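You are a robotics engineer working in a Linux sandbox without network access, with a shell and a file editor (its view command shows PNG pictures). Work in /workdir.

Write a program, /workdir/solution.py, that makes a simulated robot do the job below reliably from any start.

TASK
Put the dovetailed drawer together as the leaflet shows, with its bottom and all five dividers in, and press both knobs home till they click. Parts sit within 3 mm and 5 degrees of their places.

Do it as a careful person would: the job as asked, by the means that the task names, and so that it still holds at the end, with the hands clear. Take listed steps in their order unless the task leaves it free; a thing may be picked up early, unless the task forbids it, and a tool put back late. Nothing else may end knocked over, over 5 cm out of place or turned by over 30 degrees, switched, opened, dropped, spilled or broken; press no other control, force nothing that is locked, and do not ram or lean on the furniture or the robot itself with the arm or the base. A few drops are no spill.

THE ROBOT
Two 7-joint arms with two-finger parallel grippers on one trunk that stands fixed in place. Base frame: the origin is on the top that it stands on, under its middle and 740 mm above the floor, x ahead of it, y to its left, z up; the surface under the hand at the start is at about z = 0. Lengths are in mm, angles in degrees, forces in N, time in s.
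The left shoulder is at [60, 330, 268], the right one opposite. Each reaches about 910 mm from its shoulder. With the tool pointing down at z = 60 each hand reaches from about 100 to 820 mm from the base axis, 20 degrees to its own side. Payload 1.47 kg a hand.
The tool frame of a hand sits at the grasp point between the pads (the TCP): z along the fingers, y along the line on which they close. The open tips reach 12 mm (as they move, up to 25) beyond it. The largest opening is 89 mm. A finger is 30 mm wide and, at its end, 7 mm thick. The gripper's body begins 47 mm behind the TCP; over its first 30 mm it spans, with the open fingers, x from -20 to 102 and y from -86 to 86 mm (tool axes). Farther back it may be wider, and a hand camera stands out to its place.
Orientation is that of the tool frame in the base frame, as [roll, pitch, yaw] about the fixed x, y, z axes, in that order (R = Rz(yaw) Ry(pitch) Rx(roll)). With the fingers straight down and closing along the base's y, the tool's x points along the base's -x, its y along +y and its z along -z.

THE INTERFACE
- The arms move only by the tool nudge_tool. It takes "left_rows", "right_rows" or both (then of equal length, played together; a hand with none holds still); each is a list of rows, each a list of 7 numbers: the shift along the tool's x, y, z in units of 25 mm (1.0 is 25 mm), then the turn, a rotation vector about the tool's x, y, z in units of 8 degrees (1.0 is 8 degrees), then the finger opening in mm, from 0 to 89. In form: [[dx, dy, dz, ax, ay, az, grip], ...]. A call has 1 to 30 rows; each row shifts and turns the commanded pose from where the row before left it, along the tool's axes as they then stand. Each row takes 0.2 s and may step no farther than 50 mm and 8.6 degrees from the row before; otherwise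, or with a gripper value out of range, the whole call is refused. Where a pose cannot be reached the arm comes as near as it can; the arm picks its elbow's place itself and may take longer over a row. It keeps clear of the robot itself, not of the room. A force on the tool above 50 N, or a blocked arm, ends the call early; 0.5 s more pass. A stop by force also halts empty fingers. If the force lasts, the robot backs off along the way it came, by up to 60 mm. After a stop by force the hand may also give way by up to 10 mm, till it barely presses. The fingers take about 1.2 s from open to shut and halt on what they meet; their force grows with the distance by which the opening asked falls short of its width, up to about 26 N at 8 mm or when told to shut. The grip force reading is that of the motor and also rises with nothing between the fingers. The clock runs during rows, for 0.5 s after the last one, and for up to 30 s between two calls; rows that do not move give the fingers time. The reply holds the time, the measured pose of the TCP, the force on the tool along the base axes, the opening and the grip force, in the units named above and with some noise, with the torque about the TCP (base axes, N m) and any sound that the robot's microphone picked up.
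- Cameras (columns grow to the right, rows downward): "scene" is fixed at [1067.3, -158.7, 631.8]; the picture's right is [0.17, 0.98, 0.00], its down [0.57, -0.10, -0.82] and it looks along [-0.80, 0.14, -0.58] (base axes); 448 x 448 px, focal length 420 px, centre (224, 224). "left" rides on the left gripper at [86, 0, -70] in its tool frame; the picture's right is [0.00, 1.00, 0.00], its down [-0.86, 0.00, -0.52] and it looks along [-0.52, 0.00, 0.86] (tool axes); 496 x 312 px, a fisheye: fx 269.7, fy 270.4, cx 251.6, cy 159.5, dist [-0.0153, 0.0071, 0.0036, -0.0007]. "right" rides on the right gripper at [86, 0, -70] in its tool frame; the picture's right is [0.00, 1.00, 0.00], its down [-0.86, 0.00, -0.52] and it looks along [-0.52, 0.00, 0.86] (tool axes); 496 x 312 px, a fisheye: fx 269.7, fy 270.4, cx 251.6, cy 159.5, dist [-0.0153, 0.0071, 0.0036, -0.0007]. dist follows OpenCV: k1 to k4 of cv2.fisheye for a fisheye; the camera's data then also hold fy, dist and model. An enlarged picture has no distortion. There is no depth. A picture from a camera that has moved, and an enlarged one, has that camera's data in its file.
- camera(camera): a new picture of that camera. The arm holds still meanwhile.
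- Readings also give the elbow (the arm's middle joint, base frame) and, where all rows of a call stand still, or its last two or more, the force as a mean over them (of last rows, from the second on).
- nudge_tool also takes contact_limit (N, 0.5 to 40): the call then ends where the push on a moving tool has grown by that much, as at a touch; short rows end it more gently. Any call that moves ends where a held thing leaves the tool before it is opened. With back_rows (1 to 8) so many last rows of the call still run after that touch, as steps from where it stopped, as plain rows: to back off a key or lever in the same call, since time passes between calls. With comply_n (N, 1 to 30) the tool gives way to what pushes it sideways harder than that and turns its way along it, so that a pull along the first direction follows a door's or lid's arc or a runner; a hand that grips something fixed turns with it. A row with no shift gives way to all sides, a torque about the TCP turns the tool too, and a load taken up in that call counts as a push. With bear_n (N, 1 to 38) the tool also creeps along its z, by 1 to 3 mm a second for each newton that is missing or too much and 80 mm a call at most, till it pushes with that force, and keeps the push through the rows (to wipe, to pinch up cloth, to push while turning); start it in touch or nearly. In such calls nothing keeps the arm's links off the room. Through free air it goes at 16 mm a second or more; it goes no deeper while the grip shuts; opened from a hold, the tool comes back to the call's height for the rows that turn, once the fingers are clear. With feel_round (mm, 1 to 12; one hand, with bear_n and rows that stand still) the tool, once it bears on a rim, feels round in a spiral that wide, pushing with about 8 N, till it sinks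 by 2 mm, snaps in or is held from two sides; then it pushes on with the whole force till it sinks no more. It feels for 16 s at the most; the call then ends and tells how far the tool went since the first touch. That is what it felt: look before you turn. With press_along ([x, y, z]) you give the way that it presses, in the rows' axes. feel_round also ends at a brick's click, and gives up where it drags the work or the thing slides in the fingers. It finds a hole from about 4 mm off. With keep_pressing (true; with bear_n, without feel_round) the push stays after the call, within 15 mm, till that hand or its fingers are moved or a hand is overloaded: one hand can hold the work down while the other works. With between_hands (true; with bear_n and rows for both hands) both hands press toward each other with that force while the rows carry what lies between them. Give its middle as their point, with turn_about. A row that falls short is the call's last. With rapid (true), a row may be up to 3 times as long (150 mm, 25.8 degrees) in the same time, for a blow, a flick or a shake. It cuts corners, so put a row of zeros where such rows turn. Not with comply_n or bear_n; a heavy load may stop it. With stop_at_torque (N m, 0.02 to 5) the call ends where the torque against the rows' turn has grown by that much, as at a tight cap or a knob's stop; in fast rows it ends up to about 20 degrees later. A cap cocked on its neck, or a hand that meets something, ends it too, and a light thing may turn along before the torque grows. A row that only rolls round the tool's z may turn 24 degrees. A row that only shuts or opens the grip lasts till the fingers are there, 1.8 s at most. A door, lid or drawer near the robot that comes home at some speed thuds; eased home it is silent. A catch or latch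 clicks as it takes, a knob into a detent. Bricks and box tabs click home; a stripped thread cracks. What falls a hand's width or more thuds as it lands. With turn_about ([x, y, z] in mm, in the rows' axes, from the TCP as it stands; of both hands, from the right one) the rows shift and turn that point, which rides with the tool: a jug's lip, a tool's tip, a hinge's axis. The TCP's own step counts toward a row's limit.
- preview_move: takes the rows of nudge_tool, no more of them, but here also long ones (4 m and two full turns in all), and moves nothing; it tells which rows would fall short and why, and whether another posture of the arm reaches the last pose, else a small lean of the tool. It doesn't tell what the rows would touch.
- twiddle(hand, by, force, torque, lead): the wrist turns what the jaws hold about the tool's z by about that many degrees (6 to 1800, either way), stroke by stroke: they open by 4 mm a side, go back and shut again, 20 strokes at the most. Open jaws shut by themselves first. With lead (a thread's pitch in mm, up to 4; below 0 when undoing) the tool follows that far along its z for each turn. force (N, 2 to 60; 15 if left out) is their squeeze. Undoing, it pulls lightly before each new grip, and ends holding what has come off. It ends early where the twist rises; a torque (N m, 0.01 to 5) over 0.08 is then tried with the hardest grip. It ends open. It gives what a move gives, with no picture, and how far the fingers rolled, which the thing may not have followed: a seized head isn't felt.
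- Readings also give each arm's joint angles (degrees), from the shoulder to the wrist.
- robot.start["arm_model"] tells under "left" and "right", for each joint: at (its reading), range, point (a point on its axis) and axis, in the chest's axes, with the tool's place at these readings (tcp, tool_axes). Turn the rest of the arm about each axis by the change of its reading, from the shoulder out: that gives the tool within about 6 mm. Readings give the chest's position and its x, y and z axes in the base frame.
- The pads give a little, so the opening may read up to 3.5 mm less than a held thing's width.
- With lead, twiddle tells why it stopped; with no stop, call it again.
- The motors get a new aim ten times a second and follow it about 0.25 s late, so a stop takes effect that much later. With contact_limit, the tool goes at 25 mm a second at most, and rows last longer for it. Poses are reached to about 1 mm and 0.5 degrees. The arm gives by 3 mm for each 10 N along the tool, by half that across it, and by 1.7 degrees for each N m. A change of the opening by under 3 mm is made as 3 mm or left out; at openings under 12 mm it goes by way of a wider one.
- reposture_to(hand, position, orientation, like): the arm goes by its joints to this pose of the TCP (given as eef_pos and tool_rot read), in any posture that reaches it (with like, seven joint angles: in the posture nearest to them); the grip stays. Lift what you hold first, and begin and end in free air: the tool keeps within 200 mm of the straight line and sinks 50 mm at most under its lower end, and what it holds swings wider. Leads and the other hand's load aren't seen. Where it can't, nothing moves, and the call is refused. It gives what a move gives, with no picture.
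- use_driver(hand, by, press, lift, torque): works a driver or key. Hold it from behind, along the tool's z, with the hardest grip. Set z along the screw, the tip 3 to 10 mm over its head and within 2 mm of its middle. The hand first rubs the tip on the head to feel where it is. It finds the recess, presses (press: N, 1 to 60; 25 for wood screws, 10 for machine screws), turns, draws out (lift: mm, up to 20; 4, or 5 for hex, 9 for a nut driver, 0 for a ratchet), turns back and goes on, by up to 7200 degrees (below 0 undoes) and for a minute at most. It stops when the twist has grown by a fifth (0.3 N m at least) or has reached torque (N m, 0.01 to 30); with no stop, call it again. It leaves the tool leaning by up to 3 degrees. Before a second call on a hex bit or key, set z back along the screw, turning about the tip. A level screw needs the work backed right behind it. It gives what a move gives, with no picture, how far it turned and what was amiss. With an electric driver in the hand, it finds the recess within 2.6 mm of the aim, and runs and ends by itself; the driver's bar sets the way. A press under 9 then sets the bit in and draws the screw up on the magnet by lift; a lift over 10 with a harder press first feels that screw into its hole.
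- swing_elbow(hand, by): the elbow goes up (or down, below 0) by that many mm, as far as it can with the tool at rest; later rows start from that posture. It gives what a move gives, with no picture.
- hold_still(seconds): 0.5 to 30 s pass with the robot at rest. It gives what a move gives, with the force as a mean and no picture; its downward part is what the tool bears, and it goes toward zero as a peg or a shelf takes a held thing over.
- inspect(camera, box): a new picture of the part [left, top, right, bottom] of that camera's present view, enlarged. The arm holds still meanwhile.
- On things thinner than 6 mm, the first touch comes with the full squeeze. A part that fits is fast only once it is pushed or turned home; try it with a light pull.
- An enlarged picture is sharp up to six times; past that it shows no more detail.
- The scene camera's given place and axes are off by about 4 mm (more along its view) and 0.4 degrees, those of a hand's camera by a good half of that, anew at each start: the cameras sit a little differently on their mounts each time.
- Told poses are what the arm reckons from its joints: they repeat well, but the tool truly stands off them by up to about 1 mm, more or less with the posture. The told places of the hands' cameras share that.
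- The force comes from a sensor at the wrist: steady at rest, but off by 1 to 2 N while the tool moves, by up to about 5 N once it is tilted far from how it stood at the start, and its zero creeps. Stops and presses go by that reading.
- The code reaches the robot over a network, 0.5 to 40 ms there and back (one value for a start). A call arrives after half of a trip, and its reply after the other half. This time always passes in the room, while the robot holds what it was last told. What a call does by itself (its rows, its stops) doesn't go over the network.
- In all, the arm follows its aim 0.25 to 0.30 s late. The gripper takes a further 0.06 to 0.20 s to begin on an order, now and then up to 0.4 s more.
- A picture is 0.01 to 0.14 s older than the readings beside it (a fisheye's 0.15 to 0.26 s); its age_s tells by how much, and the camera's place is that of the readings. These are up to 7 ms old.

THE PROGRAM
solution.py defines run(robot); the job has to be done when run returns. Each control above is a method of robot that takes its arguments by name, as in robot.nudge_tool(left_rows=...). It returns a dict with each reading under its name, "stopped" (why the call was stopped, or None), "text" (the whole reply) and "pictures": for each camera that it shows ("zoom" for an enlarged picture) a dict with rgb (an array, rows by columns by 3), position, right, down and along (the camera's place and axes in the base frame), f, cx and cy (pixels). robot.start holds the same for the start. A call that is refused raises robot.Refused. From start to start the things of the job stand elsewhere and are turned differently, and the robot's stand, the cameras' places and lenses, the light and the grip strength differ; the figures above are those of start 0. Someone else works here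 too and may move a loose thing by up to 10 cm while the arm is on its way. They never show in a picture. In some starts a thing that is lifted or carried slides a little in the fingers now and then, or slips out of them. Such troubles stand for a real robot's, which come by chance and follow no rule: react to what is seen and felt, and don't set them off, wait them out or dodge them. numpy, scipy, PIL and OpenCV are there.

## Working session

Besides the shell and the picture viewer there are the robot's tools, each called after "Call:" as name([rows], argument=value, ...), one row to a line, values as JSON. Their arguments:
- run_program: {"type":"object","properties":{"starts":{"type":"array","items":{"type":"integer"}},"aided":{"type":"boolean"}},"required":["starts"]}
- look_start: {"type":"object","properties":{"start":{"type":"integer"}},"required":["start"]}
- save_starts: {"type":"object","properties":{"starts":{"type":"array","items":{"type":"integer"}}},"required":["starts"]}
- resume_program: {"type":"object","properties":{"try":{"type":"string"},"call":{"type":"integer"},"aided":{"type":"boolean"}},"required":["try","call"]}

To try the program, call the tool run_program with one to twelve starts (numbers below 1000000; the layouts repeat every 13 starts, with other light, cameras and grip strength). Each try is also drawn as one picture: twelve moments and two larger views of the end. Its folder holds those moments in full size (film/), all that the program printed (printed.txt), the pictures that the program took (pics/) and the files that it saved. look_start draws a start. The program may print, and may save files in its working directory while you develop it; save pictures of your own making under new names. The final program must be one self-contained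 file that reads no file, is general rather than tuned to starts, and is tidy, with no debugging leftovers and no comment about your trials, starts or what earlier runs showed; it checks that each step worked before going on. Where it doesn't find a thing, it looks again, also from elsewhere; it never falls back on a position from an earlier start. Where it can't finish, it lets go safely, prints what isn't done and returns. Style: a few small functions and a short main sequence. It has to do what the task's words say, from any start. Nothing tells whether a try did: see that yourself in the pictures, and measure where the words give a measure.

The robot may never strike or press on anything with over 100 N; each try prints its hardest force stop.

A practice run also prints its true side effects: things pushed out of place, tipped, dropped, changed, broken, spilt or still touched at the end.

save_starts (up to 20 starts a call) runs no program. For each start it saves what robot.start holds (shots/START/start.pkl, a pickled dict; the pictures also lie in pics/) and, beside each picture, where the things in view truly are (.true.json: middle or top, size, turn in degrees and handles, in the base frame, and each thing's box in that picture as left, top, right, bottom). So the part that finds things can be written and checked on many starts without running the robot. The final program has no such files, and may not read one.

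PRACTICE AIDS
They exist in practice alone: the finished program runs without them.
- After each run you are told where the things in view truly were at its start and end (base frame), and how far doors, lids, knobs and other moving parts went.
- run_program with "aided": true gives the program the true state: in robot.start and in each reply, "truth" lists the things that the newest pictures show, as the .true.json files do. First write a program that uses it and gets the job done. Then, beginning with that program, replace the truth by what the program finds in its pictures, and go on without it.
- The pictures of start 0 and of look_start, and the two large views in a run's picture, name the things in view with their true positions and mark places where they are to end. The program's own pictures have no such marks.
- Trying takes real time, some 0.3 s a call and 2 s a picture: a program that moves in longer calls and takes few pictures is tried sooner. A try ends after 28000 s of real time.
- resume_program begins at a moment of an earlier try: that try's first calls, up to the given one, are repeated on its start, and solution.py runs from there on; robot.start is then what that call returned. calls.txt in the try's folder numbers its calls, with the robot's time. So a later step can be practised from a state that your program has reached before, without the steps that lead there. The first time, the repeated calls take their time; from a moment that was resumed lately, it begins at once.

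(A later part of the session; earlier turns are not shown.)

Call:
run_program(starts=[13,14,15,16,17,18,19,20,21,23,24,25], aided=true)

```text
start 13: the program ran to its end; ended at 85 s after 74 calls; force stops 0; side effects: none; picture: runs/013_start13/film.png
truly, at the start (base frame, mm): oak drawer front middle [326.0, -101.0, 31.0], turned 8.0 degrees; left drawer side middle [407.0, 84.0, 31.0], turned -6.0 degrees; right drawer side middle [541.0, 60.0, 31.0], turned -15.0 degrees; drawer back middle [611.0, 104.0, 25.0], turned 95.0 degrees; plywood drawer bottom middle [117.0, 170.0, 84.0], turned 23.0 degrees; long divider middle [144.0, 107.0, 32.0], turned 23.0 degrees; long divider middle [130.0, 140.0, 32.0], turned 23.0 degrees; short divider middle [187.0, 8.0, 32.0], turned 23.0 degrees; short divider middle [172.0, 41.0, 32.0], turned 23.0 degrees; short divider middle [158.0, 74.0, 32.0], turned 23.0 degrees; walnut knob middle [536.0, -174.0, 10.0], turned -55.0 degrees; walnut knob middle [261.0, -191.0, 10.0], turned -16.0 degrees; dovetailed drawer leaflet middle [399.0, 346.0, 133.0], turned -1.0 degrees; knob block middle [520.0, -65.0, 8.0], turned 0.0 degrees; divider rack middle [151.0, 91.0, 13.0], turned 23.0 degrees
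truly, at the end (base frame, mm): oak drawer front middle [326.0, -101.0, 31.0], turned 8.0 degrees; left drawer side middle [407.0, 84.0, 31.0], turned -6.0 degrees; right drawer side middle [541.0, 60.0, 31.0], turned -15.0 degrees; drawer back middle [611.0, 104.0, 25.0], turned 95.0 degrees; plywood drawer bottom middle [117.0, 170.0, 84.0], turned 23.0 degrees; long divider middle [144.0, 107.0, 32.0], turned 23.0 degrees; long divider middle [130.0, 140.0, 32.0], turned 23.0 degrees; short divider middle [187.0, 8.0, 32.0], turned 23.0 degrees; short divider middle [172.0, 41.0, 32.0], turned 23.0 degrees; short divider middle [158.0, 74.0, 32.0], turned 23.0 degrees; walnut knob middle [536.0, -174.0, 10.0], turned -55.0 degrees; walnut knob middle [261.0, -191.0, 10.0], turned -16.0 degrees; knob block middle [520.0, -65.0, 8.0], turned 0.0 degrees; dovetailed drawer leaflet middle [399.0, 346.0, 133.0], turned -1.0 degrees; divider rack middle [151.0, 91.0, 13.0], turned 23.0 degrees
left drawer side 0 in hand [ 0.  0. 35.] tilt 0 open 14.0 27.8
left drawer side 1 in hand [ 0. -0. 35.] tilt 0 open 14.0 28.3
drawer back 0 in hand [ 0. -1. 29.] tilt 0 open 12.0 28.3
drawer back 1 in hand [ 1. -0. 30.] tilt 0 open 12.0 28.2
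right drawer side 0 in hand [-1.  0. 35.] tilt 0 open 14.0 28.0
right drawer side 1 in hand [-0.  0. 35.] tilt 0 open 14.0 28.1

start 14: the program ran to its end; ended at 86 s after 75 calls; force stops 0; side effects: none; picture: runs/013_start14/film.png
truly, at the start (base frame, mm): oak drawer front middle [238.0, -87.0, 31.0], turned -92.0 degrees; left drawer side middle [412.0, -253.0, 31.0], turned -73.0 degrees; right drawer side middle [355.0, -348.0, 31.0], turned -97.0 degrees; drawer back middle [290.0, -400.0, 25.0], turned 5.0 degrees; plywood drawer bottom middle [396.0, 201.0, 84.0], turned -61.0 degrees; long divider middle [336.0, 168.0, 32.0], turned -61.0 degrees; long divider middle [368.0, 186.0, 32.0], turned -61.0 degrees; short divider middle [242.0, 116.0, 32.0], turned -61.0 degrees; short divider middle [273.0, 134.0, 32.0], turned -61.0 degrees; short divider middle [305.0, 151.0, 32.0], turned -61.0 degrees; walnut knob middle [109.0, -159.0, 10.0], turned -50.0 degrees; walnut knob middle [302.0, -193.0, 10.0], turned -59.0 degrees; divider rack middle [320.0, 160.0, 13.0], turned -61.0 degrees; dovetailed drawer leaflet middle [625.0, -190.0, 133.0], turned -95.0 degrees; knob block middle [235.0, -320.0, 8.0], turned -90.0 degrees; cup hinge middle [365.0, 347.0, 38.0], turned -78.0 degrees
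truly, at the end (base frame, mm): oak drawer front middle [238.0, -87.0, 31.0], turned -92.0 degrees; left drawer side middle [412.0, -252.0, 31.0], turned -73.0 degrees; right drawer side middle [355.0, -348.0, 31.0], turned -97.0 degrees; drawer back middle [290.0, -400.0, 25.0], turned 5.0 degrees; plywood drawer bottom middle [396.0, 201.0, 84.0], turned -61.0 degrees; long divider middle [336.0, 168.0, 32.0], turned -61.0 degrees; long divider middle [368.0, 186.0, 32.0], turned -61.0 degrees; short divider middle [242.0, 116.0, 32.0], turned -61.0 degrees; short divider middle [273.0, 134.0, 32.0], turned -61.0 degrees; short divider middle [305.0, 151.0, 32.0], turned -61.0 degrees; walnut knob middle [109.0, -159.0, 10.0], turned -50.0 degrees; walnut knob middle [302.0, -193.0, 10.0], turned -59.0 degrees; knob block middle [235.0, -320.0, 8.0], turned -90.0 degrees; dovetailed drawer leaflet middle [625.0, -190.0, 133.0], turned -95.0 degrees; hinge screw middle [195.0, 517.0, 18.0], turned 90.0 degrees; hinge cover middle [220.0, 347.0, 5.0], turned -95.0 degrees
left drawer side 0 in hand [-0.  0. 40.] tilt 1 open 14.1 26.4
left drawer side 1 in hand [-1.  0. 41.] tilt 1 open 14.1 25.3
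drawer back 0 in hand [ 0. -0. 29.] tilt 0 open 12.2 26.0
drawer back 1 in hand [ 1. -0. 29.] tilt 0 open 12.2 26.6
right drawer side 0 in hand [-0. -0. 35.] tilt 0 open 14.1 25.8
right drawer side 1 in hand [ 1.  0. 35.] tilt 0 open 14.1 25.8

start 15: the program ran to its end; ended at 84 s after 72 calls; force stops 0; side effects: none; picture: runs/013_start15/film.png
truly, at the start (base frame, mm): oak drawer front middle [200.0, -56.0, 31.0], turned -70.0 degrees; left drawer side middle [297.0, -239.0, 31.0], turned -102.0 degrees; right drawer side middle [342.0, -307.0, 31.0], turned -89.0 degrees; drawer back middle [287.0, -359.0, 25.0], turned 5.0 degrees; plywood drawer bottom middle [394.0, 169.0, 84.0], turned -123.0 degrees; long divider middle [336.0, 206.0, 32.0], turned -123.0 degrees; long divider middle [366.0, 187.0, 32.0], turned -123.0 degrees; short divider middle [245.0, 265.0, 32.0], turned -123.0 degrees; short divider middle [275.0, 245.0, 32.0], turned -123.0 degrees; short divider middle [306.0, 226.0, 32.0], turned -123.0 degrees; walnut knob middle [104.0, -68.0, 10.0], turned -131.0 degrees; walnut knob middle [313.0, -175.0, 10.0], turned -42.0 degrees; dovetailed drawer leaflet middle [571.0, -179.0, 133.0], turned -90.0 degrees; knob block middle [185.0, -270.0, 8.0], turned -90.0 degrees; divider rack middle [321.0, 216.0, 13.0], turned -123.0 degrees; cup hinge middle [395.0, 397.0, 38.0], turned -99.0 degrees
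truly, at the end (base frame, mm): oak drawer front middle [200.0, -56.0, 31.0], turned -70.0 degrees; left drawer side middle [298.0, -238.0, 31.0], turned -102.0 degrees; right drawer side middle [343.0, -307.0, 31.0], turned -89.0 degrees; drawer back middle [287.0, -359.0, 25.0], turned 5.0 degrees; plywood drawer bottom middle [394.0, 169.0, 84.0], turned -123.0 degrees; long divider middle [336.0, 206.0, 32.0], turned -123.0 degrees; long divider middle [366.0, 187.0, 32.0], turned -123.0 degrees; short divider middle [245.0, 265.0, 32.0], turned -123.0 degrees; short divider middle [275.0, 245.0, 32.0], turned -123.0 degrees; short divider middle [306.0, 226.0, 32.0], turned -123.0 degrees; walnut knob middle [104.0, -68.0, 10.0], turned -131.0 degrees; walnut knob middle [313.0, -175.0, 10.0], turned -42.0 degrees; knob block middle [185.0, -270.0, 8.0], turned -90.0 degrees; dovetailed drawer leaflet middle [571.0, -179.0, 133.0], turned -90.0 degrees; cup hinge middle [315.0, 397.0, 38.0], turned -78.0 degrees; hinge cover middle [232.0, 397.0, 5.0], turned -84.0 degrees
left drawer side 0 in hand [-1.  1. 35.] tilt 1 open 14.1 27.8
left drawer side 1 in hand [-0.  0. 35.] tilt 0 open 14.1 28.2
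drawer back 0 in hand [ 1.  1. 29.] tilt 0 open 12.0 27.5
drawer back 1 in hand [ 1.  1. 29.] tilt 0 open 12.0 28.5
right drawer side 0 in hand [-0. -0. 35.] tilt 0 open 14.1 28.0
right drawer side 1 in hand [-0.  0. 36.] tilt 0 open 14.1 27.5

start 16: the program ran to its end; ended at 76 s after 70 calls; force stops 0; side effects: none; picture: runs/013_start16/film.png
truly, at the start (base frame, mm): oak drawer front middle [205.0, -61.0, 31.0], turned -73.0 degrees; left drawer side middle [332.0, -222.0, 31.0], turned -93.0 degrees; right drawer side middle [331.0, -275.0, 31.0], turned -85.0 degrees; drawer back middle [247.0, -353.0, 25.0], turned -1.0 degrees; plywood drawer bottom middle [339.0, 183.0, 84.0], turned -122.0 degrees; long divider middle [281.0, 220.0, 32.0], turned -122.0 degrees; long divider middle [311.0, 201.0, 32.0], turned -122.0 degrees; short divider middle [190.0, 278.0, 32.0], turned -122.0 degrees; short divider middle [220.0, 259.0, 32.0], turned -122.0 degrees; short divider middle [250.0, 239.0, 32.0], turned -122.0 degrees; walnut knob middle [464.0, -389.0, 10.0], turned 160.0 degrees; walnut knob middle [89.0, -166.0, 10.0], turned -68.0 degrees; dovetailed drawer leaflet middle [548.0, -75.0, 133.0], turned -98.0 degrees; divider rack middle [266.0, 230.0, 13.0], turned -122.0 degrees; knob block middle [185.0, -270.0, 8.0], turned -90.0 degrees; cup hinge middle [395.0, 397.0, 38.0], turned -99.0 degrees
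truly, at the end (base frame, mm): oak drawer front middle [205.0, -61.0, 31.0], turned -73.0 degrees; left drawer side middle [332.0, -221.0, 31.0], turned -93.0 degrees; right drawer side middle [331.0, -276.0, 31.0], turned -85.0 degrees; drawer back middle [247.0, -354.0, 25.0], turned -1.0 degrees; plywood drawer bottom middle [339.0, 183.0, 84.0], turned -122.0 degrees; long divider middle [281.0, 220.0, 32.0], turned -122.0 degrees; long divider middle [311.0, 201.0, 32.0], turned -122.0 degrees; short divider middle [190.0, 278.0, 32.0], turned -122.0 degrees; short divider middle [220.0, 259.0, 32.0], turned -122.0 degrees; short divider middle [250.0, 239.0, 32.0], turned -122.0 degrees; walnut knob middle [464.0, -389.0, 10.0], turned 160.0 degrees; walnut knob middle [89.0, -166.0, 10.0], turned -68.0 degrees; knob block middle [185.0, -270.0, 8.0], turned -90.0 degrees; dovetailed drawer leaflet middle [548.0, -75.0, 133.0], turned -98.0 degrees; cup hinge middle [315.0, 397.0, 38.0], turned -78.0 degrees; hinge cover middle [232.0, 397.0, 5.0], turned -84.0 degrees
left drawer side 0 in hand [-0.  1. 35.] tilt 0 open 13.9 27.6
left drawer side 1 in hand [ 0.  0. 35.] tilt 0 open 13.9 28.0
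drawer back 0 in hand [-0. -0. 29.] tilt 0 open 11.9 28.0
drawer back 1 in hand [-1. -1. 29.] tilt 0 open 11.9 28.1
right drawer side 0 in hand [-1. -0. 35.] tilt 0 open 13.9 28.4
right drawer side 1 in hand [-0.  0. 35.] tilt 0 open 13.9 28.4

start 17: the program ran to its end; ended at 80 s after 71 calls; force stops 0; side effects: none; picture: runs/013_start17/film.png
truly, at the start (base frame, mm): oak drawer front middle [147.0, -54.0, 31.0], turned -102.0 degrees; left drawer side middle [320.0, -261.0, 31.0], turned -92.0 degrees; right drawer side middle [278.0, -196.0, 31.0], turned -89.0 degrees; drawer back middle [348.0, -336.0, 25.0], turned -6.0 degrees; plywood drawer bottom middle [472.0, 229.0, 84.0], turned -71.0 degrees; long divider middle [407.0, 206.0, 32.0], turned -71.0 degrees; long divider middle [441.0, 218.0, 32.0], turned -71.0 degrees; short divider middle [305.0, 172.0, 32.0], turned -71.0 degrees; short divider middle [339.0, 183.0, 32.0], turned -71.0 degrees; short divider middle [373.0, 195.0, 32.0], turned -71.0 degrees; walnut knob middle [420.0, -91.0, 10.0], turned 104.0 degrees; walnut knob middle [220.0, -136.0, 10.0], turned -44.0 degrees; dovetailed drawer leaflet middle [568.0, -114.0, 133.0], turned -92.0 degrees; divider rack middle [390.0, 201.0, 13.0], turned -71.0 degrees; knob block middle [185.0, -270.0, 8.0], turned -90.0 degrees; cup hinge middle [395.0, 397.0, 38.0], turned -99.0 degrees
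truly, at the end (base frame, mm): oak drawer front middle [147.0, -54.0, 31.0], turned -102.0 degrees; left drawer side middle [320.0, -261.0, 31.0], turned -92.0 degrees; right drawer side middle [279.0, -196.0, 31.0], turned -89.0 degrees; drawer back middle [348.0, -336.0, 25.0], turned -6.0 degrees; plywood drawer bottom middle [472.0, 229.0, 84.0], turned -71.0 degrees; long divider middle [407.0, 206.0, 32.0], turned -71.0 degrees; long divider middle [441.0, 218.0, 32.0], turned -71.0 degrees; short divider middle [305.0, 172.0, 32.0], turned -71.0 degrees; short divider middle [339.0, 183.0, 32.0], turned -71.0 degrees; short divider middle [373.0, 195.0, 32.0], turned -71.0 degrees; walnut knob middle [420.0, -91.0, 10.0], turned 104.0 degrees; walnut knob middle [220.0, -136.0, 10.0], turned -44.0 degrees; knob block middle [185.0, -270.0, 8.0], turned -90.0 degrees; dovetailed drawer leaflet middle [568.0, -114.0, 133.0], turned -92.0 degrees; cup hinge middle [315.0, 397.0, 38.0], turned -78.0 degrees; hinge cover middle [232.0, 397.0, 5.0], turned -84.0 degrees
left drawer side 0 in hand [ 0.  0. 36.] tilt 0 open 14.1 26.8
left drawer side 1 in hand [ 0.  0. 35.] tilt 0 open 14.1 26.8
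drawer back 0 in hand [ 1.  0. 29.] tilt 0 open 12.0 26.8
drawer back 1 in hand [ 1.  0. 29.] tilt 0 open 12.0 26.9
right drawer side 0 in hand [ 0.  1. 34.] tilt 0 open 14.1 27.2
right drawer side 1 in hand [-0. -0. 37.] tilt 0 open 14.1 27.0

start 18: the program ran to its end; ended at 85 s after 75 calls; force stops 0; side effects: none; picture: runs/013_start18/film.png
truly, at the start (base frame, mm): oak drawer front middle [204.0, -128.0, 31.0], turned -80.0 degrees; left drawer side middle [350.0, -330.0, 31.0], turned -79.0 degrees; right drawer side middle [376.0, -221.0, 31.0], turned -111.0 degrees; drawer back middle [406.0, -378.0, 25.0], turned 2.0 degrees; plywood drawer bottom middle [385.0, 187.0, 84.0], turned -60.0 degrees; long divider middle [325.0, 152.0, 32.0], turned -60.0 degrees; long divider middle [356.0, 170.0, 32.0], turned -60.0 degrees; short divider middle [232.0, 97.0, 32.0], turned -60.0 degrees; short divider middle [263.0, 115.0, 32.0], turned -60.0 degrees; short divider middle [294.0, 134.0, 32.0], turned -60.0 degrees; walnut knob middle [462.0, -427.0, 10.0], turned -132.0 degrees; walnut knob middle [157.0, -290.0, 10.0], turned 137.0 degrees; dovetailed drawer leaflet middle [585.0, -61.0, 133.0], turned -91.0 degrees; divider rack middle [310.0, 143.0, 13.0], turned -60.0 degrees; knob block middle [235.0, -320.0, 8.0], turned -90.0 degrees; cup hinge middle [365.0, 347.0, 38.0], turned -78.0 degrees
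truly, at the end (base frame, mm): oak drawer front middle [204.0, -128.0, 31.0], turned -80.0 degrees; left drawer side middle [351.0, -330.0, 31.0], turned -79.0 degrees; right drawer side middle [376.0, -222.0, 31.0], turned -111.0 degrees; drawer back middle [406.0, -378.0, 25.0], turned 2.0 degrees; plywood drawer bottom middle [385.0, 187.0, 84.0], turned -60.0 degrees; long divider middle [325.0, 152.0, 32.0], turned -60.0 degrees; long divider middle [356.0, 170.0, 32.0], turned -60.0 degrees; short divider middle [232.0, 97.0, 32.0], turned -60.0 degrees; short divider middle [263.0, 115.0, 32.0], turned -60.0 degrees; short divider middle [294.0, 134.0, 32.0], turned -60.0 degrees; walnut knob middle [462.0, -427.0, 10.0], turned -131.0 degrees; walnut knob middle [157.0, -290.0, 10.0], turned 137.0 degrees; knob block middle [235.0, -320.0, 8.0], turned -90.0 degrees; dovetailed drawer leaflet middle [585.0, -61.0, 133.0], turned -91.0 degrees; hinge screw middle [195.0, 517.0, 18.0], turned 90.0 degrees; hinge cover middle [220.0, 347.0, 5.0], turned -95.0 degrees
left drawer side 0 in hand [-0. -0. 35.] tilt 0 open 14.1 25.1
left drawer side 1 in hand [-1. -0. 35.] tilt 0 open 14.1 25.0
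drawer back 0 in hand [-1. -0. 29.] tilt 1 open 12.2 24.6
drawer back 1 in hand [-0. -1. 29.] tilt 1 open 12.2 24.9
right drawer side 0 in hand [-0. -1. 34.] tilt 0 open 14.1 25.0
right drawer side 1 in hand [-1. -1. 34.] tilt 0 open 14.1 25.2

start 19: the program ran to its end; ended at 87 s after 74 calls; force stops 0; side effects: none; picture: runs/013_start19/film.png
truly, at the start (base frame, mm): oak drawer front middle [230.0, -92.0, 31.0], turned -96.0 degrees; left drawer side middle [339.0, -268.0, 31.0], turned -119.0 degrees; right drawer side middle [327.0, -346.0, 31.0], turned -81.0 degrees; drawer back middle [364.0, -425.0, 25.0], turned -6.0 degrees; plywood drawer bottom middle [428.0, 205.0, 84.0], turned -67.0 degrees; long divider middle [365.0, 179.0, 32.0], turned -67.0 degrees; long divider middle [398.0, 193.0, 32.0], turned -67.0 degrees; short divider middle [265.0, 138.0, 32.0], turned -67.0 degrees; short divider middle [298.0, 151.0, 32.0], turned -67.0 degrees; short divider middle [331.0, 165.0, 32.0], turned -67.0 degrees; walnut knob middle [430.0, -52.0, 10.0], turned 93.0 degrees; walnut knob middle [100.0, -423.0, 10.0], turned -39.0 degrees; divider rack middle [348.0, 172.0, 13.0], turned -67.0 degrees; dovetailed drawer leaflet middle [596.0, -125.0, 133.0], turned -91.0 degrees; cup hinge middle [395.0, 347.0, 38.0], turned -99.0 degrees; cup hinge middle [315.0, 347.0, 38.0], turned -78.0 degrees
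truly, at the end (base frame, mm): oak drawer front middle [230.0, -92.0, 31.0], turned -96.0 degrees; left drawer side middle [339.0, -268.0, 31.0], turned -119.0 degrees; right drawer side middle [327.0, -346.0, 31.0], turned -81.0 degrees; drawer back middle [364.0, -426.0, 25.0], turned -6.0 degrees; plywood drawer bottom middle [428.0, 205.0, 84.0], turned -67.0 degrees; long divider middle [365.0, 179.0, 32.0], turned -67.0 degrees; long divider middle [398.0, 193.0, 32.0], turned -67.0 degrees; short divider middle [265.0, 138.0, 32.0], turned -67.0 degrees; short divider middle [298.0, 151.0, 32.0], turned -67.0 degrees; short divider middle [331.0, 165.0, 32.0], turned -67.0 degrees; walnut knob middle [430.0, -52.0, 10.0], turned 93.0 degrees; walnut knob middle [100.0, -423.0, 10.0], turned -39.0 degrees; knob block middle [185.0, -320.0, 8.0], turned -90.0 degrees; dovetailed drawer leaflet middle [596.0, -125.0, 133.0], turned -91.0 degrees; cup hinge middle [315.0, 347.0, 38.0], turned -78.0 degrees; hinge cover middle [232.0, 347.0, 5.0], turned -84.0 degrees
left drawer side 0 in hand [-0.  0. 35.] tilt 0 open 14.0 22.6
left drawer side 1 in hand [-0.  0. 35.] tilt 0 open 14.0 23.2
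drawer back 0 in hand [ 0.  0. 30.] tilt 1 open 11.9 22.5
drawer back 1 in hand [-0.  0. 30.] tilt 0 open 11.9 22.6
right drawer side 0 in hand [ 0.  0. 34.] tilt 0 open 14.0 23.0
right drawer side 1 in hand [ 1.  0. 35.] tilt 0 open 14.0 22.2

start 20: the program ran to its end; ended at 79 s after 70 calls; force stops 0; side effects: none; picture: runs/013_start20/film.png
truly, at the start (base frame, mm): oak drawer front middle [150.0, -67.0, 31.0], turned -82.0 degrees; left drawer side middle [297.0, -222.0, 31.0], turned -88.0 degrees; right drawer side middle [317.0, -267.0, 31.0], turned -94.0 degrees; drawer back middle [322.0, -318.0, 25.0], turned -7.0 degrees; plywood drawer bottom middle [340.0, 220.0, 84.0], turned -95.0 degrees; long divider middle [271.0, 225.0, 32.0], turned -95.0 degrees; long divider middle [307.0, 222.0, 32.0], turned -95.0 degrees; short divider middle [164.0, 235.0, 32.0], turned -95.0 degrees; short divider middle [200.0, 232.0, 32.0], turned -95.0 degrees; short divider middle [235.0, 228.0, 32.0], turned -95.0 degrees; walnut knob middle [37.0, -220.0, 10.0], turned -127.0 degrees; walnut knob middle [270.0, -172.0, 10.0], turned -58.0 degrees; divider rack middle [253.0, 227.0, 13.0], turned -95.0 degrees; dovetailed drawer leaflet middle [557.0, -163.0, 133.0], turned -91.0 degrees; cup hinge middle [395.0, 397.0, 38.0], turned -99.0 degrees; cup hinge middle [315.0, 397.0, 38.0], turned -78.0 degrees
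truly, at the end (base frame, mm): oak drawer front middle [150.0, -67.0, 31.0], turned -82.0 degrees; left drawer side middle [298.0, -222.0, 31.0], turned -88.0 degrees; right drawer side middle [317.0, -267.0, 31.0], turned -94.0 degrees; drawer back middle [322.0, -318.0, 25.0], turned -7.0 degrees; plywood drawer bottom middle [340.0, 220.0, 84.0], turned -95.0 degrees; long divider middle [271.0, 225.0, 32.0], turned -95.0 degrees; long divider middle [307.0, 222.0, 32.0], turned -95.0 degrees; short divider middle [164.0, 235.0, 32.0], turned -95.0 degrees; short divider middle [200.0, 232.0, 32.0], turned -95.0 degrees; short divider middle [235.0, 228.0, 32.0], turned -95.0 degrees; walnut knob middle [37.0, -220.0, 10.0], turned -127.0 degrees; walnut knob middle [270.0, -172.0, 10.0], turned -58.0 degrees; knob block middle [185.0, -270.0, 8.0], turned -90.0 degrees; dovetailed drawer leaflet middle [557.0, -163.0, 133.0], turned -91.0 degrees; cup hinge middle [315.0, 397.0, 38.0], turned -78.0 degrees; hinge cover middle [232.0, 397.0, 5.0], turned -84.0 degrees
left drawer side 0 in hand [-0. -0. 35.] tilt 1 open 14.1 23.8
left drawer side 1 in hand [-1.  0. 35.] tilt 1 open 14.1 23.2
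drawer back 0 in hand [ 1. -0. 29.] tilt 0 open 12.1 24.0
drawer back 1 in hand [ 1.  0. 29.] tilt 0 open 12.1 24.4
right drawer side 0 in hand [-1.  0. 35.] tilt 0 open 14.1 24.2
right drawer side 1 in hand [-0. -1. 36.] tilt 1 open 14.1 24.1

start 21: the program ran to its end; ended at 86 s after 74 calls; force stops 0; side effects: none; picture: runs/013_start21/film.png
truly, at the start (base frame, mm): oak drawer front middle [292.0, 240.0, 31.0], turned 38.0 degrees; left drawer side middle [239.0, 344.0, 31.0], turned 71.0 degrees; right drawer side middle [340.0, 490.0, 31.0], turned 35.0 degrees; drawer back middle [399.0, 526.0, 25.0], turned 143.0 degrees; plywood drawer bottom middle [12.0, 185.0, 84.0], turned 52.0 degrees; long divider middle [66.0, 142.0, 32.0], turned 52.0 degrees; long divider middle [38.0, 164.0, 32.0], turned 52.0 degrees; short divider middle [151.0, 75.0, 32.0], turned 52.0 degrees; short divider middle [123.0, 97.0, 32.0], turned 52.0 degrees; short divider middle [94.0, 120.0, 32.0], turned 52.0 degrees; walnut knob middle [175.0, 271.0, 10.0], turned -129.0 degrees; walnut knob middle [127.0, 424.0, 10.0], turned 33.0 degrees; knob block middle [414.0, 392.0, 8.0], turned 45.0 degrees; dovetailed drawer leaflet middle [46.0, 582.0, 133.0], turned 42.0 degrees
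truly, at the end (base frame, mm): oak drawer front middle [292.0, 240.0, 31.0], turned 38.0 degrees; left drawer side middle [239.0, 344.0, 31.0], turned 71.0 degrees; right drawer side middle [340.0, 490.0, 31.0], turned 35.0 degrees; drawer back middle [399.0, 526.0, 25.0], turned 143.0 degrees; plywood drawer bottom middle [12.0, 185.0, 84.0], turned 52.0 degrees; long divider middle [66.0, 142.0, 32.0], turned 52.0 degrees; long divider middle [38.0, 164.0, 32.0], turned 52.0 degrees; short divider middle [151.0, 75.0, 32.0], turned 52.0 degrees; short divider middle [123.0, 97.0, 32.0], turned 52.0 degrees; short divider middle [94.0, 120.0, 32.0], turned 52.0 degrees; walnut knob middle [173.0, 273.0, 10.0], turned -177.0 degrees; walnut knob middle [127.0, 424.0, 10.0], turned 33.0 degrees; knob block middle [414.0, 392.0, 8.0], turned 45.0 degrees; dovetailed drawer leaflet middle [46.0, 582.0, 133.0], turned 42.0 degrees
left drawer side 0 in hand [ 0. -0. 35.] tilt 0 open 13.9 28.1
left drawer side 1 in hand [-0. -0. 35.] tilt 0 open 13.9 27.8
drawer back 0 in hand [ 1.  1. 29.] tilt 0 open 11.9 28.3
drawer back 1 in hand [ 1.  1. 29.] tilt 0 open 11.9 27.8
right drawer side 0 in hand [-0.  1. 35.] tilt 0 open 13.9 27.9
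right drawer side 1 in hand [-0.  1. 35.] tilt 1 open 13.9 27.4

start 23: the program ran to its end; ended at 87 s after 75 calls; force stops 0; side effects: none; picture: runs/013_start23/film.png
truly, at the start (base frame, mm): oak drawer front middle [236.0, -123.0, 31.0], turned -68.0 degrees; left drawer side middle [398.0, -252.0, 31.0], turned -73.0 degrees; right drawer side middle [396.0, -348.0, 31.0], turned -89.0 degrees; drawer back middle [407.0, -412.0, 25.0], turned -10.0 degrees; plywood drawer bottom middle [352.0, 201.0, 84.0], turned -64.0 degrees; long divider middle [291.0, 171.0, 32.0], turned -64.0 degrees; long divider middle [323.0, 187.0, 32.0], turned -64.0 degrees; short divider middle [194.0, 123.0, 32.0], turned -64.0 degrees; short divider middle [226.0, 139.0, 32.0], turned -64.0 degrees; short divider middle [258.0, 155.0, 32.0], turned -64.0 degrees; walnut knob middle [371.0, -163.0, 10.0], turned 0.0 degrees; walnut knob middle [452.0, -189.0, 10.0], turned -121.0 degrees; divider rack middle [274.0, 163.0, 13.0], turned -64.0 degrees; knob block middle [235.0, -320.0, 8.0], turned -90.0 degrees; cup hinge middle [365.0, 347.0, 38.0], turned -78.0 degrees; dovetailed drawer leaflet middle [626.0, -186.0, 133.0], turned -90.0 degrees
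truly, at the end (base frame, mm): oak drawer front middle [236.0, -123.0, 31.0], turned -68.0 degrees; left drawer side middle [398.0, -251.0, 31.0], turned -73.0 degrees; right drawer side middle [396.0, -348.0, 31.0], turned -89.0 degrees; drawer back middle [407.0, -412.0, 25.0], turned -10.0 degrees; plywood drawer bottom middle [352.0, 201.0, 84.0], turned -64.0 degrees; long divider middle [291.0, 171.0, 32.0], turned -64.0 degrees; long divider middle [323.0, 187.0, 32.0], turned -64.0 degrees; short divider middle [194.0, 123.0, 32.0], turned -64.0 degrees; short divider middle [226.0, 139.0, 32.0], turned -64.0 degrees; short divider middle [258.0, 155.0, 32.0], turned -64.0 degrees; walnut knob middle [371.0, -163.0, 10.0], turned 0.0 degrees; walnut knob middle [452.0, -189.0, 10.0], turned -121.0 degrees; knob block middle [235.0, -320.0, 8.0], turned -90.0 degrees; dovetailed drawer leaflet middle [626.0, -186.0, 133.0], turned -90.0 degrees; hinge screw middle [195.0, 517.0, 18.0], turned 90.0 degrees; hinge cover middle [220.0, 347.0, 5.0], turned -95.0 degrees
left drawer side 0 in hand [-1.  1. 35.] tilt 0 open 14.1 27.6
left drawer side 1 in hand [-1.  1. 34.] tilt 0 open 14.1 28.3
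drawer back 0 in hand [ 0. -1. 29.] tilt 0 open 12.1 27.9
drawer back 1 in hand [-0. -0. 28.] tilt 0 open 12.1 27.6
right drawer side 0 in hand [ 0. -0. 35.] tilt 1 open 14.1 27.7
right drawer side 1 in hand [ 0.  0. 35.] tilt 1 open 14.1 27.8

start 24: the program ran to its end; ended at 82 s after 73 calls; force stops 0; side effects: none; picture: runs/013_start24/film.png
truly, at the start (base frame, mm): oak drawer front middle [208.0, -66.0, 31.0], turned -103.0 degrees; left drawer side middle [366.0, -177.0, 31.0], turned -84.0 degrees; right drawer side middle [349.0, -274.0, 31.0], turned -89.0 degrees; drawer back middle [278.0, -359.0, 25.0], turned 2.0 degrees; plywood drawer bottom middle [379.0, 160.0, 84.0], turned -99.0 degrees; long divider middle [311.0, 171.0, 32.0], turned -99.0 degrees; long divider middle [347.0, 165.0, 32.0], turned -99.0 degrees; short divider middle [204.0, 187.0, 32.0], turned -99.0 degrees; short divider middle [240.0, 182.0, 32.0], turned -99.0 degrees; short divider middle [275.0, 176.0, 32.0], turned -99.0 degrees; walnut knob middle [93.0, -186.0, 10.0], turned -166.0 degrees; walnut knob middle [120.0, -95.0, 10.0], turned -164.0 degrees; dovetailed drawer leaflet middle [555.0, -149.0, 133.0], turned -90.0 degrees; divider rack middle [293.0, 174.0, 13.0], turned -99.0 degrees; knob block middle [185.0, -270.0, 8.0], turned -90.0 degrees; cup hinge middle [395.0, 397.0, 38.0], turned -99.0 degrees
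truly, at the end (base frame, mm): oak drawer front middle [208.0, -66.0, 31.0], turned -103.0 degrees; left drawer side middle [366.0, -177.0, 31.0], turned -84.0 degrees; right drawer side middle [349.0, -274.0, 31.0], turned -89.0 degrees; drawer back middle [278.0, -359.0, 25.0], turned 2.0 degrees; plywood drawer bottom middle [379.0, 160.0, 84.0], turned -99.0 degrees; long divider middle [311.0, 171.0, 32.0], turned -99.0 degrees; long divider middle [347.0, 165.0, 32.0], turned -99.0 degrees; short divider middle [204.0, 187.0, 32.0], turned -99.0 degrees; short divider middle [240.0, 182.0, 32.0], turned -99.0 degrees; short divider middle [275.0, 176.0, 32.0], turned -99.0 degrees; walnut knob middle [93.0, -186.0, 10.0], turned -166.0 degrees; walnut knob middle [120.0, -95.0, 10.0], turned -164.0 degrees; knob block middle [185.0, -270.0, 8.0], turned -90.0 degrees; dovetailed drawer leaflet middle [555.0, -149.0, 133.0], turned -90.0 degrees; cup hinge middle [315.0, 397.0, 38.0], turned -78.0 degrees; hinge cover middle [232.0, 397.0, 5.0], turned -84.0 degrees
left drawer side 0 in hand [-0. -0. 35.] tilt 0 open 13.9 25.9
left drawer side 1 in hand [ 0.  0. 35.] tilt 0 open 13.9 26.1
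drawer back 0 in hand [ 1. -0. 29.] tilt 0 open 12.0 26.3
drawer back 1 in hand [ 0. -0. 30.] tilt 0 open 12.0 25.7
right drawer side 0 in hand [ 0. -0. 35.] tilt 0 open 13.9 25.8
right drawer side 1 in hand [ 0.  0. 35.] tilt 1 open 13.9 26.4

start 25: the program ran to its end; ended at 84 s after 72 calls; force stops 0; side effects: none; picture: runs/013_start25/film.png
truly, at the start (base frame, mm): oak drawer front middle [142.0, -50.0, 31.0], turned -92.0 degrees; left drawer side middle [247.0, -152.0, 31.0], turned -123.0 degrees; right drawer side middle [318.0, -271.0, 31.0], turned -85.0 degrees; drawer back middle [331.0, -320.0, 25.0], turned 0.0 degrees; plywood drawer bottom middle [364.0, 192.0, 84.0], turned -117.0 degrees; long divider middle [303.0, 224.0, 32.0], turned -117.0 degrees; long divider middle [335.0, 207.0, 32.0], turned -117.0 degrees; short divider middle [207.0, 273.0, 32.0], turned -117.0 degrees; short divider middle [239.0, 257.0, 32.0], turned -117.0 degrees; short divider middle [271.0, 240.0, 32.0], turned -117.0 degrees; walnut knob middle [202.0, 89.0, 10.0], turned 85.0 degrees; walnut knob middle [414.0, -384.0, 10.0], turned 82.0 degrees; dovetailed drawer leaflet middle [573.0, -94.0, 133.0], turned -93.0 degrees; divider rack middle [287.0, 232.0, 13.0], turned -117.0 degrees; cup hinge middle [315.0, 397.0, 38.0], turned -78.0 degrees; cup hinge middle [395.0, 397.0, 38.0], turned -99.0 degrees
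truly, at the end (base frame, mm): oak drawer front middle [142.0, -50.0, 31.0], turned -92.0 degrees; left drawer side middle [247.0, -151.0, 31.0], turned -123.0 degrees; right drawer side middle [319.0, -271.0, 31.0], turned -85.0 degrees; drawer back middle [332.0, -320.0, 25.0], turned 0.0 degrees; plywood drawer bottom middle [364.0, 192.0, 84.0], turned -117.0 degrees; long divider middle [303.0, 224.0, 32.0], turned -117.0 degrees; long divider middle [335.0, 207.0, 32.0], turned -117.0 degrees; short divider middle [207.0, 273.0, 32.0], turned -117.0 degrees; short divider middle [239.0, 257.0, 32.0], turned -117.0 degrees; short divider middle [271.0, 240.0, 32.0], turned -117.0 degrees; walnut knob middle [202.0, 89.0, 10.0], turned 85.0 degrees; walnut knob middle [410.0, -384.0, 10.0], turned 130.0 degrees; knob block middle [185.0, -270.0, 8.0], turned -90.0 degrees; dovetailed drawer leaflet middle [573.0, -94.0, 133.0], turned -93.0 degrees; cup hinge middle [315.0, 397.0, 38.0], turned -78.0 degrees; hinge cover middle [232.0, 397.0, 5.0], turned -84.0 degrees
left drawer side 0 in hand [ 1.  0. 35.] tilt 0 open 14.0 27.9
left drawer side 1 in hand [ 1. -1. 35.] tilt 0 open 14.0 27.7
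drawer back 0 in hand [ 0.  0. 28.] tilt 1 open 12.0 28.1
drawer back 1 in hand [ 0. -0. 34.] tilt 0 open 12.0 27.6
right drawer side 0 in hand [-0. -0. 35.] tilt 0 open 14.0 27.1
right drawer side 1 in hand [-0.  0. 35.] tilt 0 open 14.0 27.8
```

```bash
cd /workdir && ls && ls dev runs && cat dev/kin.py && cat dev/lib0.py
```

```text
dev
mont.py
pics
runs
shots
show.py
solution.py
start0
dev:
e1.py
e2.py
e3.py
e4.py
e5.py
e6.py
e7.py
e8.py
kin.py
kin0.py
lib0.py
t1.py

runs:
002_start9
003_start9
004_start9
005_start9
006_start9
007_start9
008_start9
009_start9
010_start9
011_start9
012_start9
013_start13
013_start14
013_start15
013_start16
013_start17
013_start18
013_start19
013_start20
013_start21
013_start23
013_start24
013_start25
import cv2
import numpy as np
from scipy import ndimage
from scipy.spatial.transform import Rotation

inv = np.linalg.inv
norm = np.linalg.norm


def pose(x=0.0, y=0.0, z=0.0, rx=0.0, ry=0.0, rz=0.0):
    T = np.eye(4)
    T[:3, :3] = Rotation.from_euler("xyz", [rx, ry, rz], degrees=True).as_matrix()
    T[:3, 3] = x, y, z
    return T


def apply(T, points):
    return np.asarray(points, float) @ T[:3, :3].T + T[:3, 3]


def turn_of(R):
    return Rotation.from_matrix(R).as_rotvec()


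def blend(A, B, s):
    T = np.eye(4)
    T[:3, :3] = A[:3, :3] @ Rotation.from_rotvec(s * turn_of(A[:3, :3].T @ B[:3, :3])).as_matrix()
    T[:3, 3] = A[:3, 3] + s * (B[:3, 3] - A[:3, 3])
    return T


DOWN = pose(ry=180)


class Chain:
    """Kinematics of one arm; angles in degrees, any number of postures at once."""

    def __init__(self, model, chest):
        self.range = np.array(model["range"])
        self.zero = np.array(model["at"])
        self.axis = np.array(model["axis"]) / norm(model["axis"], axis=1)[:, None]
        self.point = np.array(model["point"]) + chest
        self.tool = pose(*(model["tcp"] + chest))
        self.tool[:3, :3] = Rotation.from_matrix(np.transpose(model["tool_axes"])).as_matrix()
        M = self.links(np.zeros((1, 7)))[0]
        self.axis = np.einsum("jab,jb->ja", M[:7, :3, :3], self.axis)
        self.point = np.einsum("jab,jb->ja", M[:7, :3, :3], self.point) + M[:7, :3, 3]
        self.tool, self.zero = M[7], np.zeros(7)

    def links(self, q):
        """How each of the seven links has moved from the zero posture, then the tool's pose."""
        a = np.radians(q - self.zero)[..., None, None]
        K = np.cross(np.eye(3), self.axis[:, None, :])
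        S = np.tile(np.eye(4), (len(q), 8, 1, 1))
        S[:, :7, :3, :3] += np.sin(a) * K + (1 - np.cos(a)) * (K @ K)
        S[:, :7, :3, 3] = self.point - np.einsum("njab,jb->nja", S[:, :7, :3, :3], self.point)
        S[:, 7] = self.tool
        for j in range(1, 8):
            S[:, j] = S[:, j - 1] @ S[:, j]
        return S

    def solve(self, T, q, steps=40):
        """Postures near q that put the tool at T, and which of them do."""
        for _ in range(steps):
            M = self.links(q)
            tcp = M[:, 7]
            miss = np.hstack([(T[..., :3, 3] - tcp[:, :3, 3]) / 300,
                              turn_of(T[..., :3, :3] @ tcp[:, :3, :3].transpose(0, 2, 1))])
            size = norm(miss, axis=1)
            axis = np.einsum("njab,jb->nja", M[:, :7, :3, :3], self.axis)
            point = np.einsum("njab,jb->nja", M[:, :7, :3, :3], self.point) + M[:, :7, :3, 3]
            J = np.concatenate([np.cross(axis, tcp[:, None, :3, 3] - point) / 300, axis], axis=2)
            ease = np.radians(np.clip(q, self.range[:, 0] + 12, self.range[:, 1] - 12) - q) * 0.3
            want = miss * np.minimum(1, 0.4 / (size + 1e-9))[:, None] - np.einsum("nja,nj->na", J, ease)
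            gain = np.linalg.solve(J.transpose(0, 2, 1) @ J + 2e-4 * np.eye(6), want[..., None])
            q = np.clip(q + np.degrees((J @ gain)[..., 0] + ease), *self.range.T)
        return q, size < 2e-3

    def seeds(self, T):
        """A spread of elbow-up postures that face T."""
        d = T[:3, 3] - 200 * T[:3, 2] - self.point[0]
        facing = np.degrees(np.arctan2(d[1], d[0])) * self.axis[0, 2]
        return np.array([[facing - swing, -20, swing, 130, roll, 70, wrist] for swing in (-45, 0, 45)
                         for roll in (-70, 0, 70) for wrist in (-120, 0, 120)], float)

    def strain(self, q):
        """How awkward postures are: near a stop, wrist straight, or elbow swung far out."""
        margin = np.minimum(q - self.range[:, 0], self.range[:, 1] - q)
        return ((np.maximum(0, 1 - margin / 20) ** 2).sum(1) * 4 + np.maximum(0, 1 - abs(q[:, 5]) / 25) ** 2 * 2
                + (q[:, 2] / 90) ** 2 + (q[:, 4] / 150) ** 2 + (np.maximum(0, abs(q[:, 1]) - 50) / 40) ** 2)
import numpy as np, pickle, json
from PIL import Image
from scipy.spatial.transform import Rotation as Rot
np.set_printoptions(precision=2, suppress=True, linewidth=160)

def pose(p=(0,0,0), R=None):
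    T=np.eye(4); T[:3,3]=p
    if R is not None: T[:3,:3]=R
    return T
def rot(axis,deg): return Rot.from_euler(axis,deg,degrees=True).as_matrix()
def down(yaw=0, pitch=0):
    "tool pointing down, camera looking along base direction yaw"
    return rot('z',yaw)@np.diag([-1.,1,-1])@rot('y',pitch)
inv=np.linalg.inv

class Bot:
    def __init__(s,robot):
        s.robot=robot; s.last=robot.start
        s.cmd={h:s.tcp(h) for h in('left','right')}
        s.grip={h:min(89,s.last[h+'_opening']) for h in('left','right')}
        s.n=0
    def tcp(s,h):
        return pose(s.last[h+'_eef_pos'],Rot.from_euler('xyz',s.last[h+'_tool_rot'],degrees=True).as_matrix())
    def rows(s,A,B,grip,step=40,turn=8,n=None):
        d=B[:3,3]-A[:3,3]; rv=Rot.from_matrix(A[:3,:3].T@B[:3,:3]).as_rotvec()
        n=n or max(1,int(np.ceil(max(np.linalg.norm(d)/step,np.degrees(np.linalg.norm(rv))/turn))))
        out=[];R=A[:3,:3]
        for i in range(n):
            out.append([*(R.T@d/n/25),*(np.degrees(rv)/n/8),grip]); R=R@Rot.from_rotvec(rv/n).as_matrix()
        return [[float(x) for x in r] for r in out]
    def move(s,h,*Ts,grip=None,step=40,turn=8,wait=0,**kw):
        if grip is not None: s.grip[h]=grip
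        rows=[];A=s.cmd[h]
        for B in Ts:
            rows+=s.rows(A,B,s.grip[h],step,turn);A=B
        rows+=[[0,0,0,0,0,0,s.grip[h]]]*wait
        for i in range(0,len(rows),30):
            s.last=s.robot.nudge_tool(**{h+'_rows':rows[i:i+30]},**kw)
            if s.last['stopped']:
                print('STOP',s.last['stopped']); s.cmd[h]=s.tcp(h); return False
        s.cmd[h]=A
        return True
    def report(s,h,tag=''):
        T=s.tcp(h);E=inv(s.cmd[h])@T
        print(tag,h,'t',s.last['time'],'pos',T[:3,3],'err',T[:3,3]-s.cmd[h][:3,3],np.degrees(Rot.from_matrix(E[:3,:3]).as_rotvec()),'F',s.last[h+'_ft_force'],'M',s.last[h+'_ft_torque'],'open',s.last[h+'_opening'],s.last[h+'_finger_force'],'q',s.last[h+'_joint angles'])
    def shot(s,cam,box=None,name=None):
        r=s.robot.camera(camera=cam) if box is None else s.robot.inspect(camera=cam,box=[float(b) for b in box])
        p=r['pictures'][cam if box is None else 'zoom']
        if name:
            pickle.dump(dict(pic=p,tcp={h:s.tcp(h) for h in s.cmd},truth=r.get('truth')),open(name+'.pkl','wb'))
            Image.fromarray(p['rgb']).save(name+'.png')
        return p
def thing(r,name,i=0):
    return [t for t in r['truth'] if t['name']==name][i]
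CAM=pose([86,0,-70],np.array([[0,1,0],[-0.856,0,-0.517],[-0.517,0,0.856]]).T)
def view(target,yaw,elev,dist):
    "tool pose so that the camera looks at target along yaw, elev below the horizon"
    pitch=elev-58.9
    R=down(yaw,0)@rot('y',pitch)
    al=R@CAM[:3,2]
    if abs(np.degrees(np.arcsin(-al[2]))-elev)>1 and elev<=90:
        R=down(yaw,0)@rot('y',-pitch); al=R@CAM[:3,2]
    c=np.array(target)-dist*al
    return pose(c-R@CAM[:3,3],R)
```

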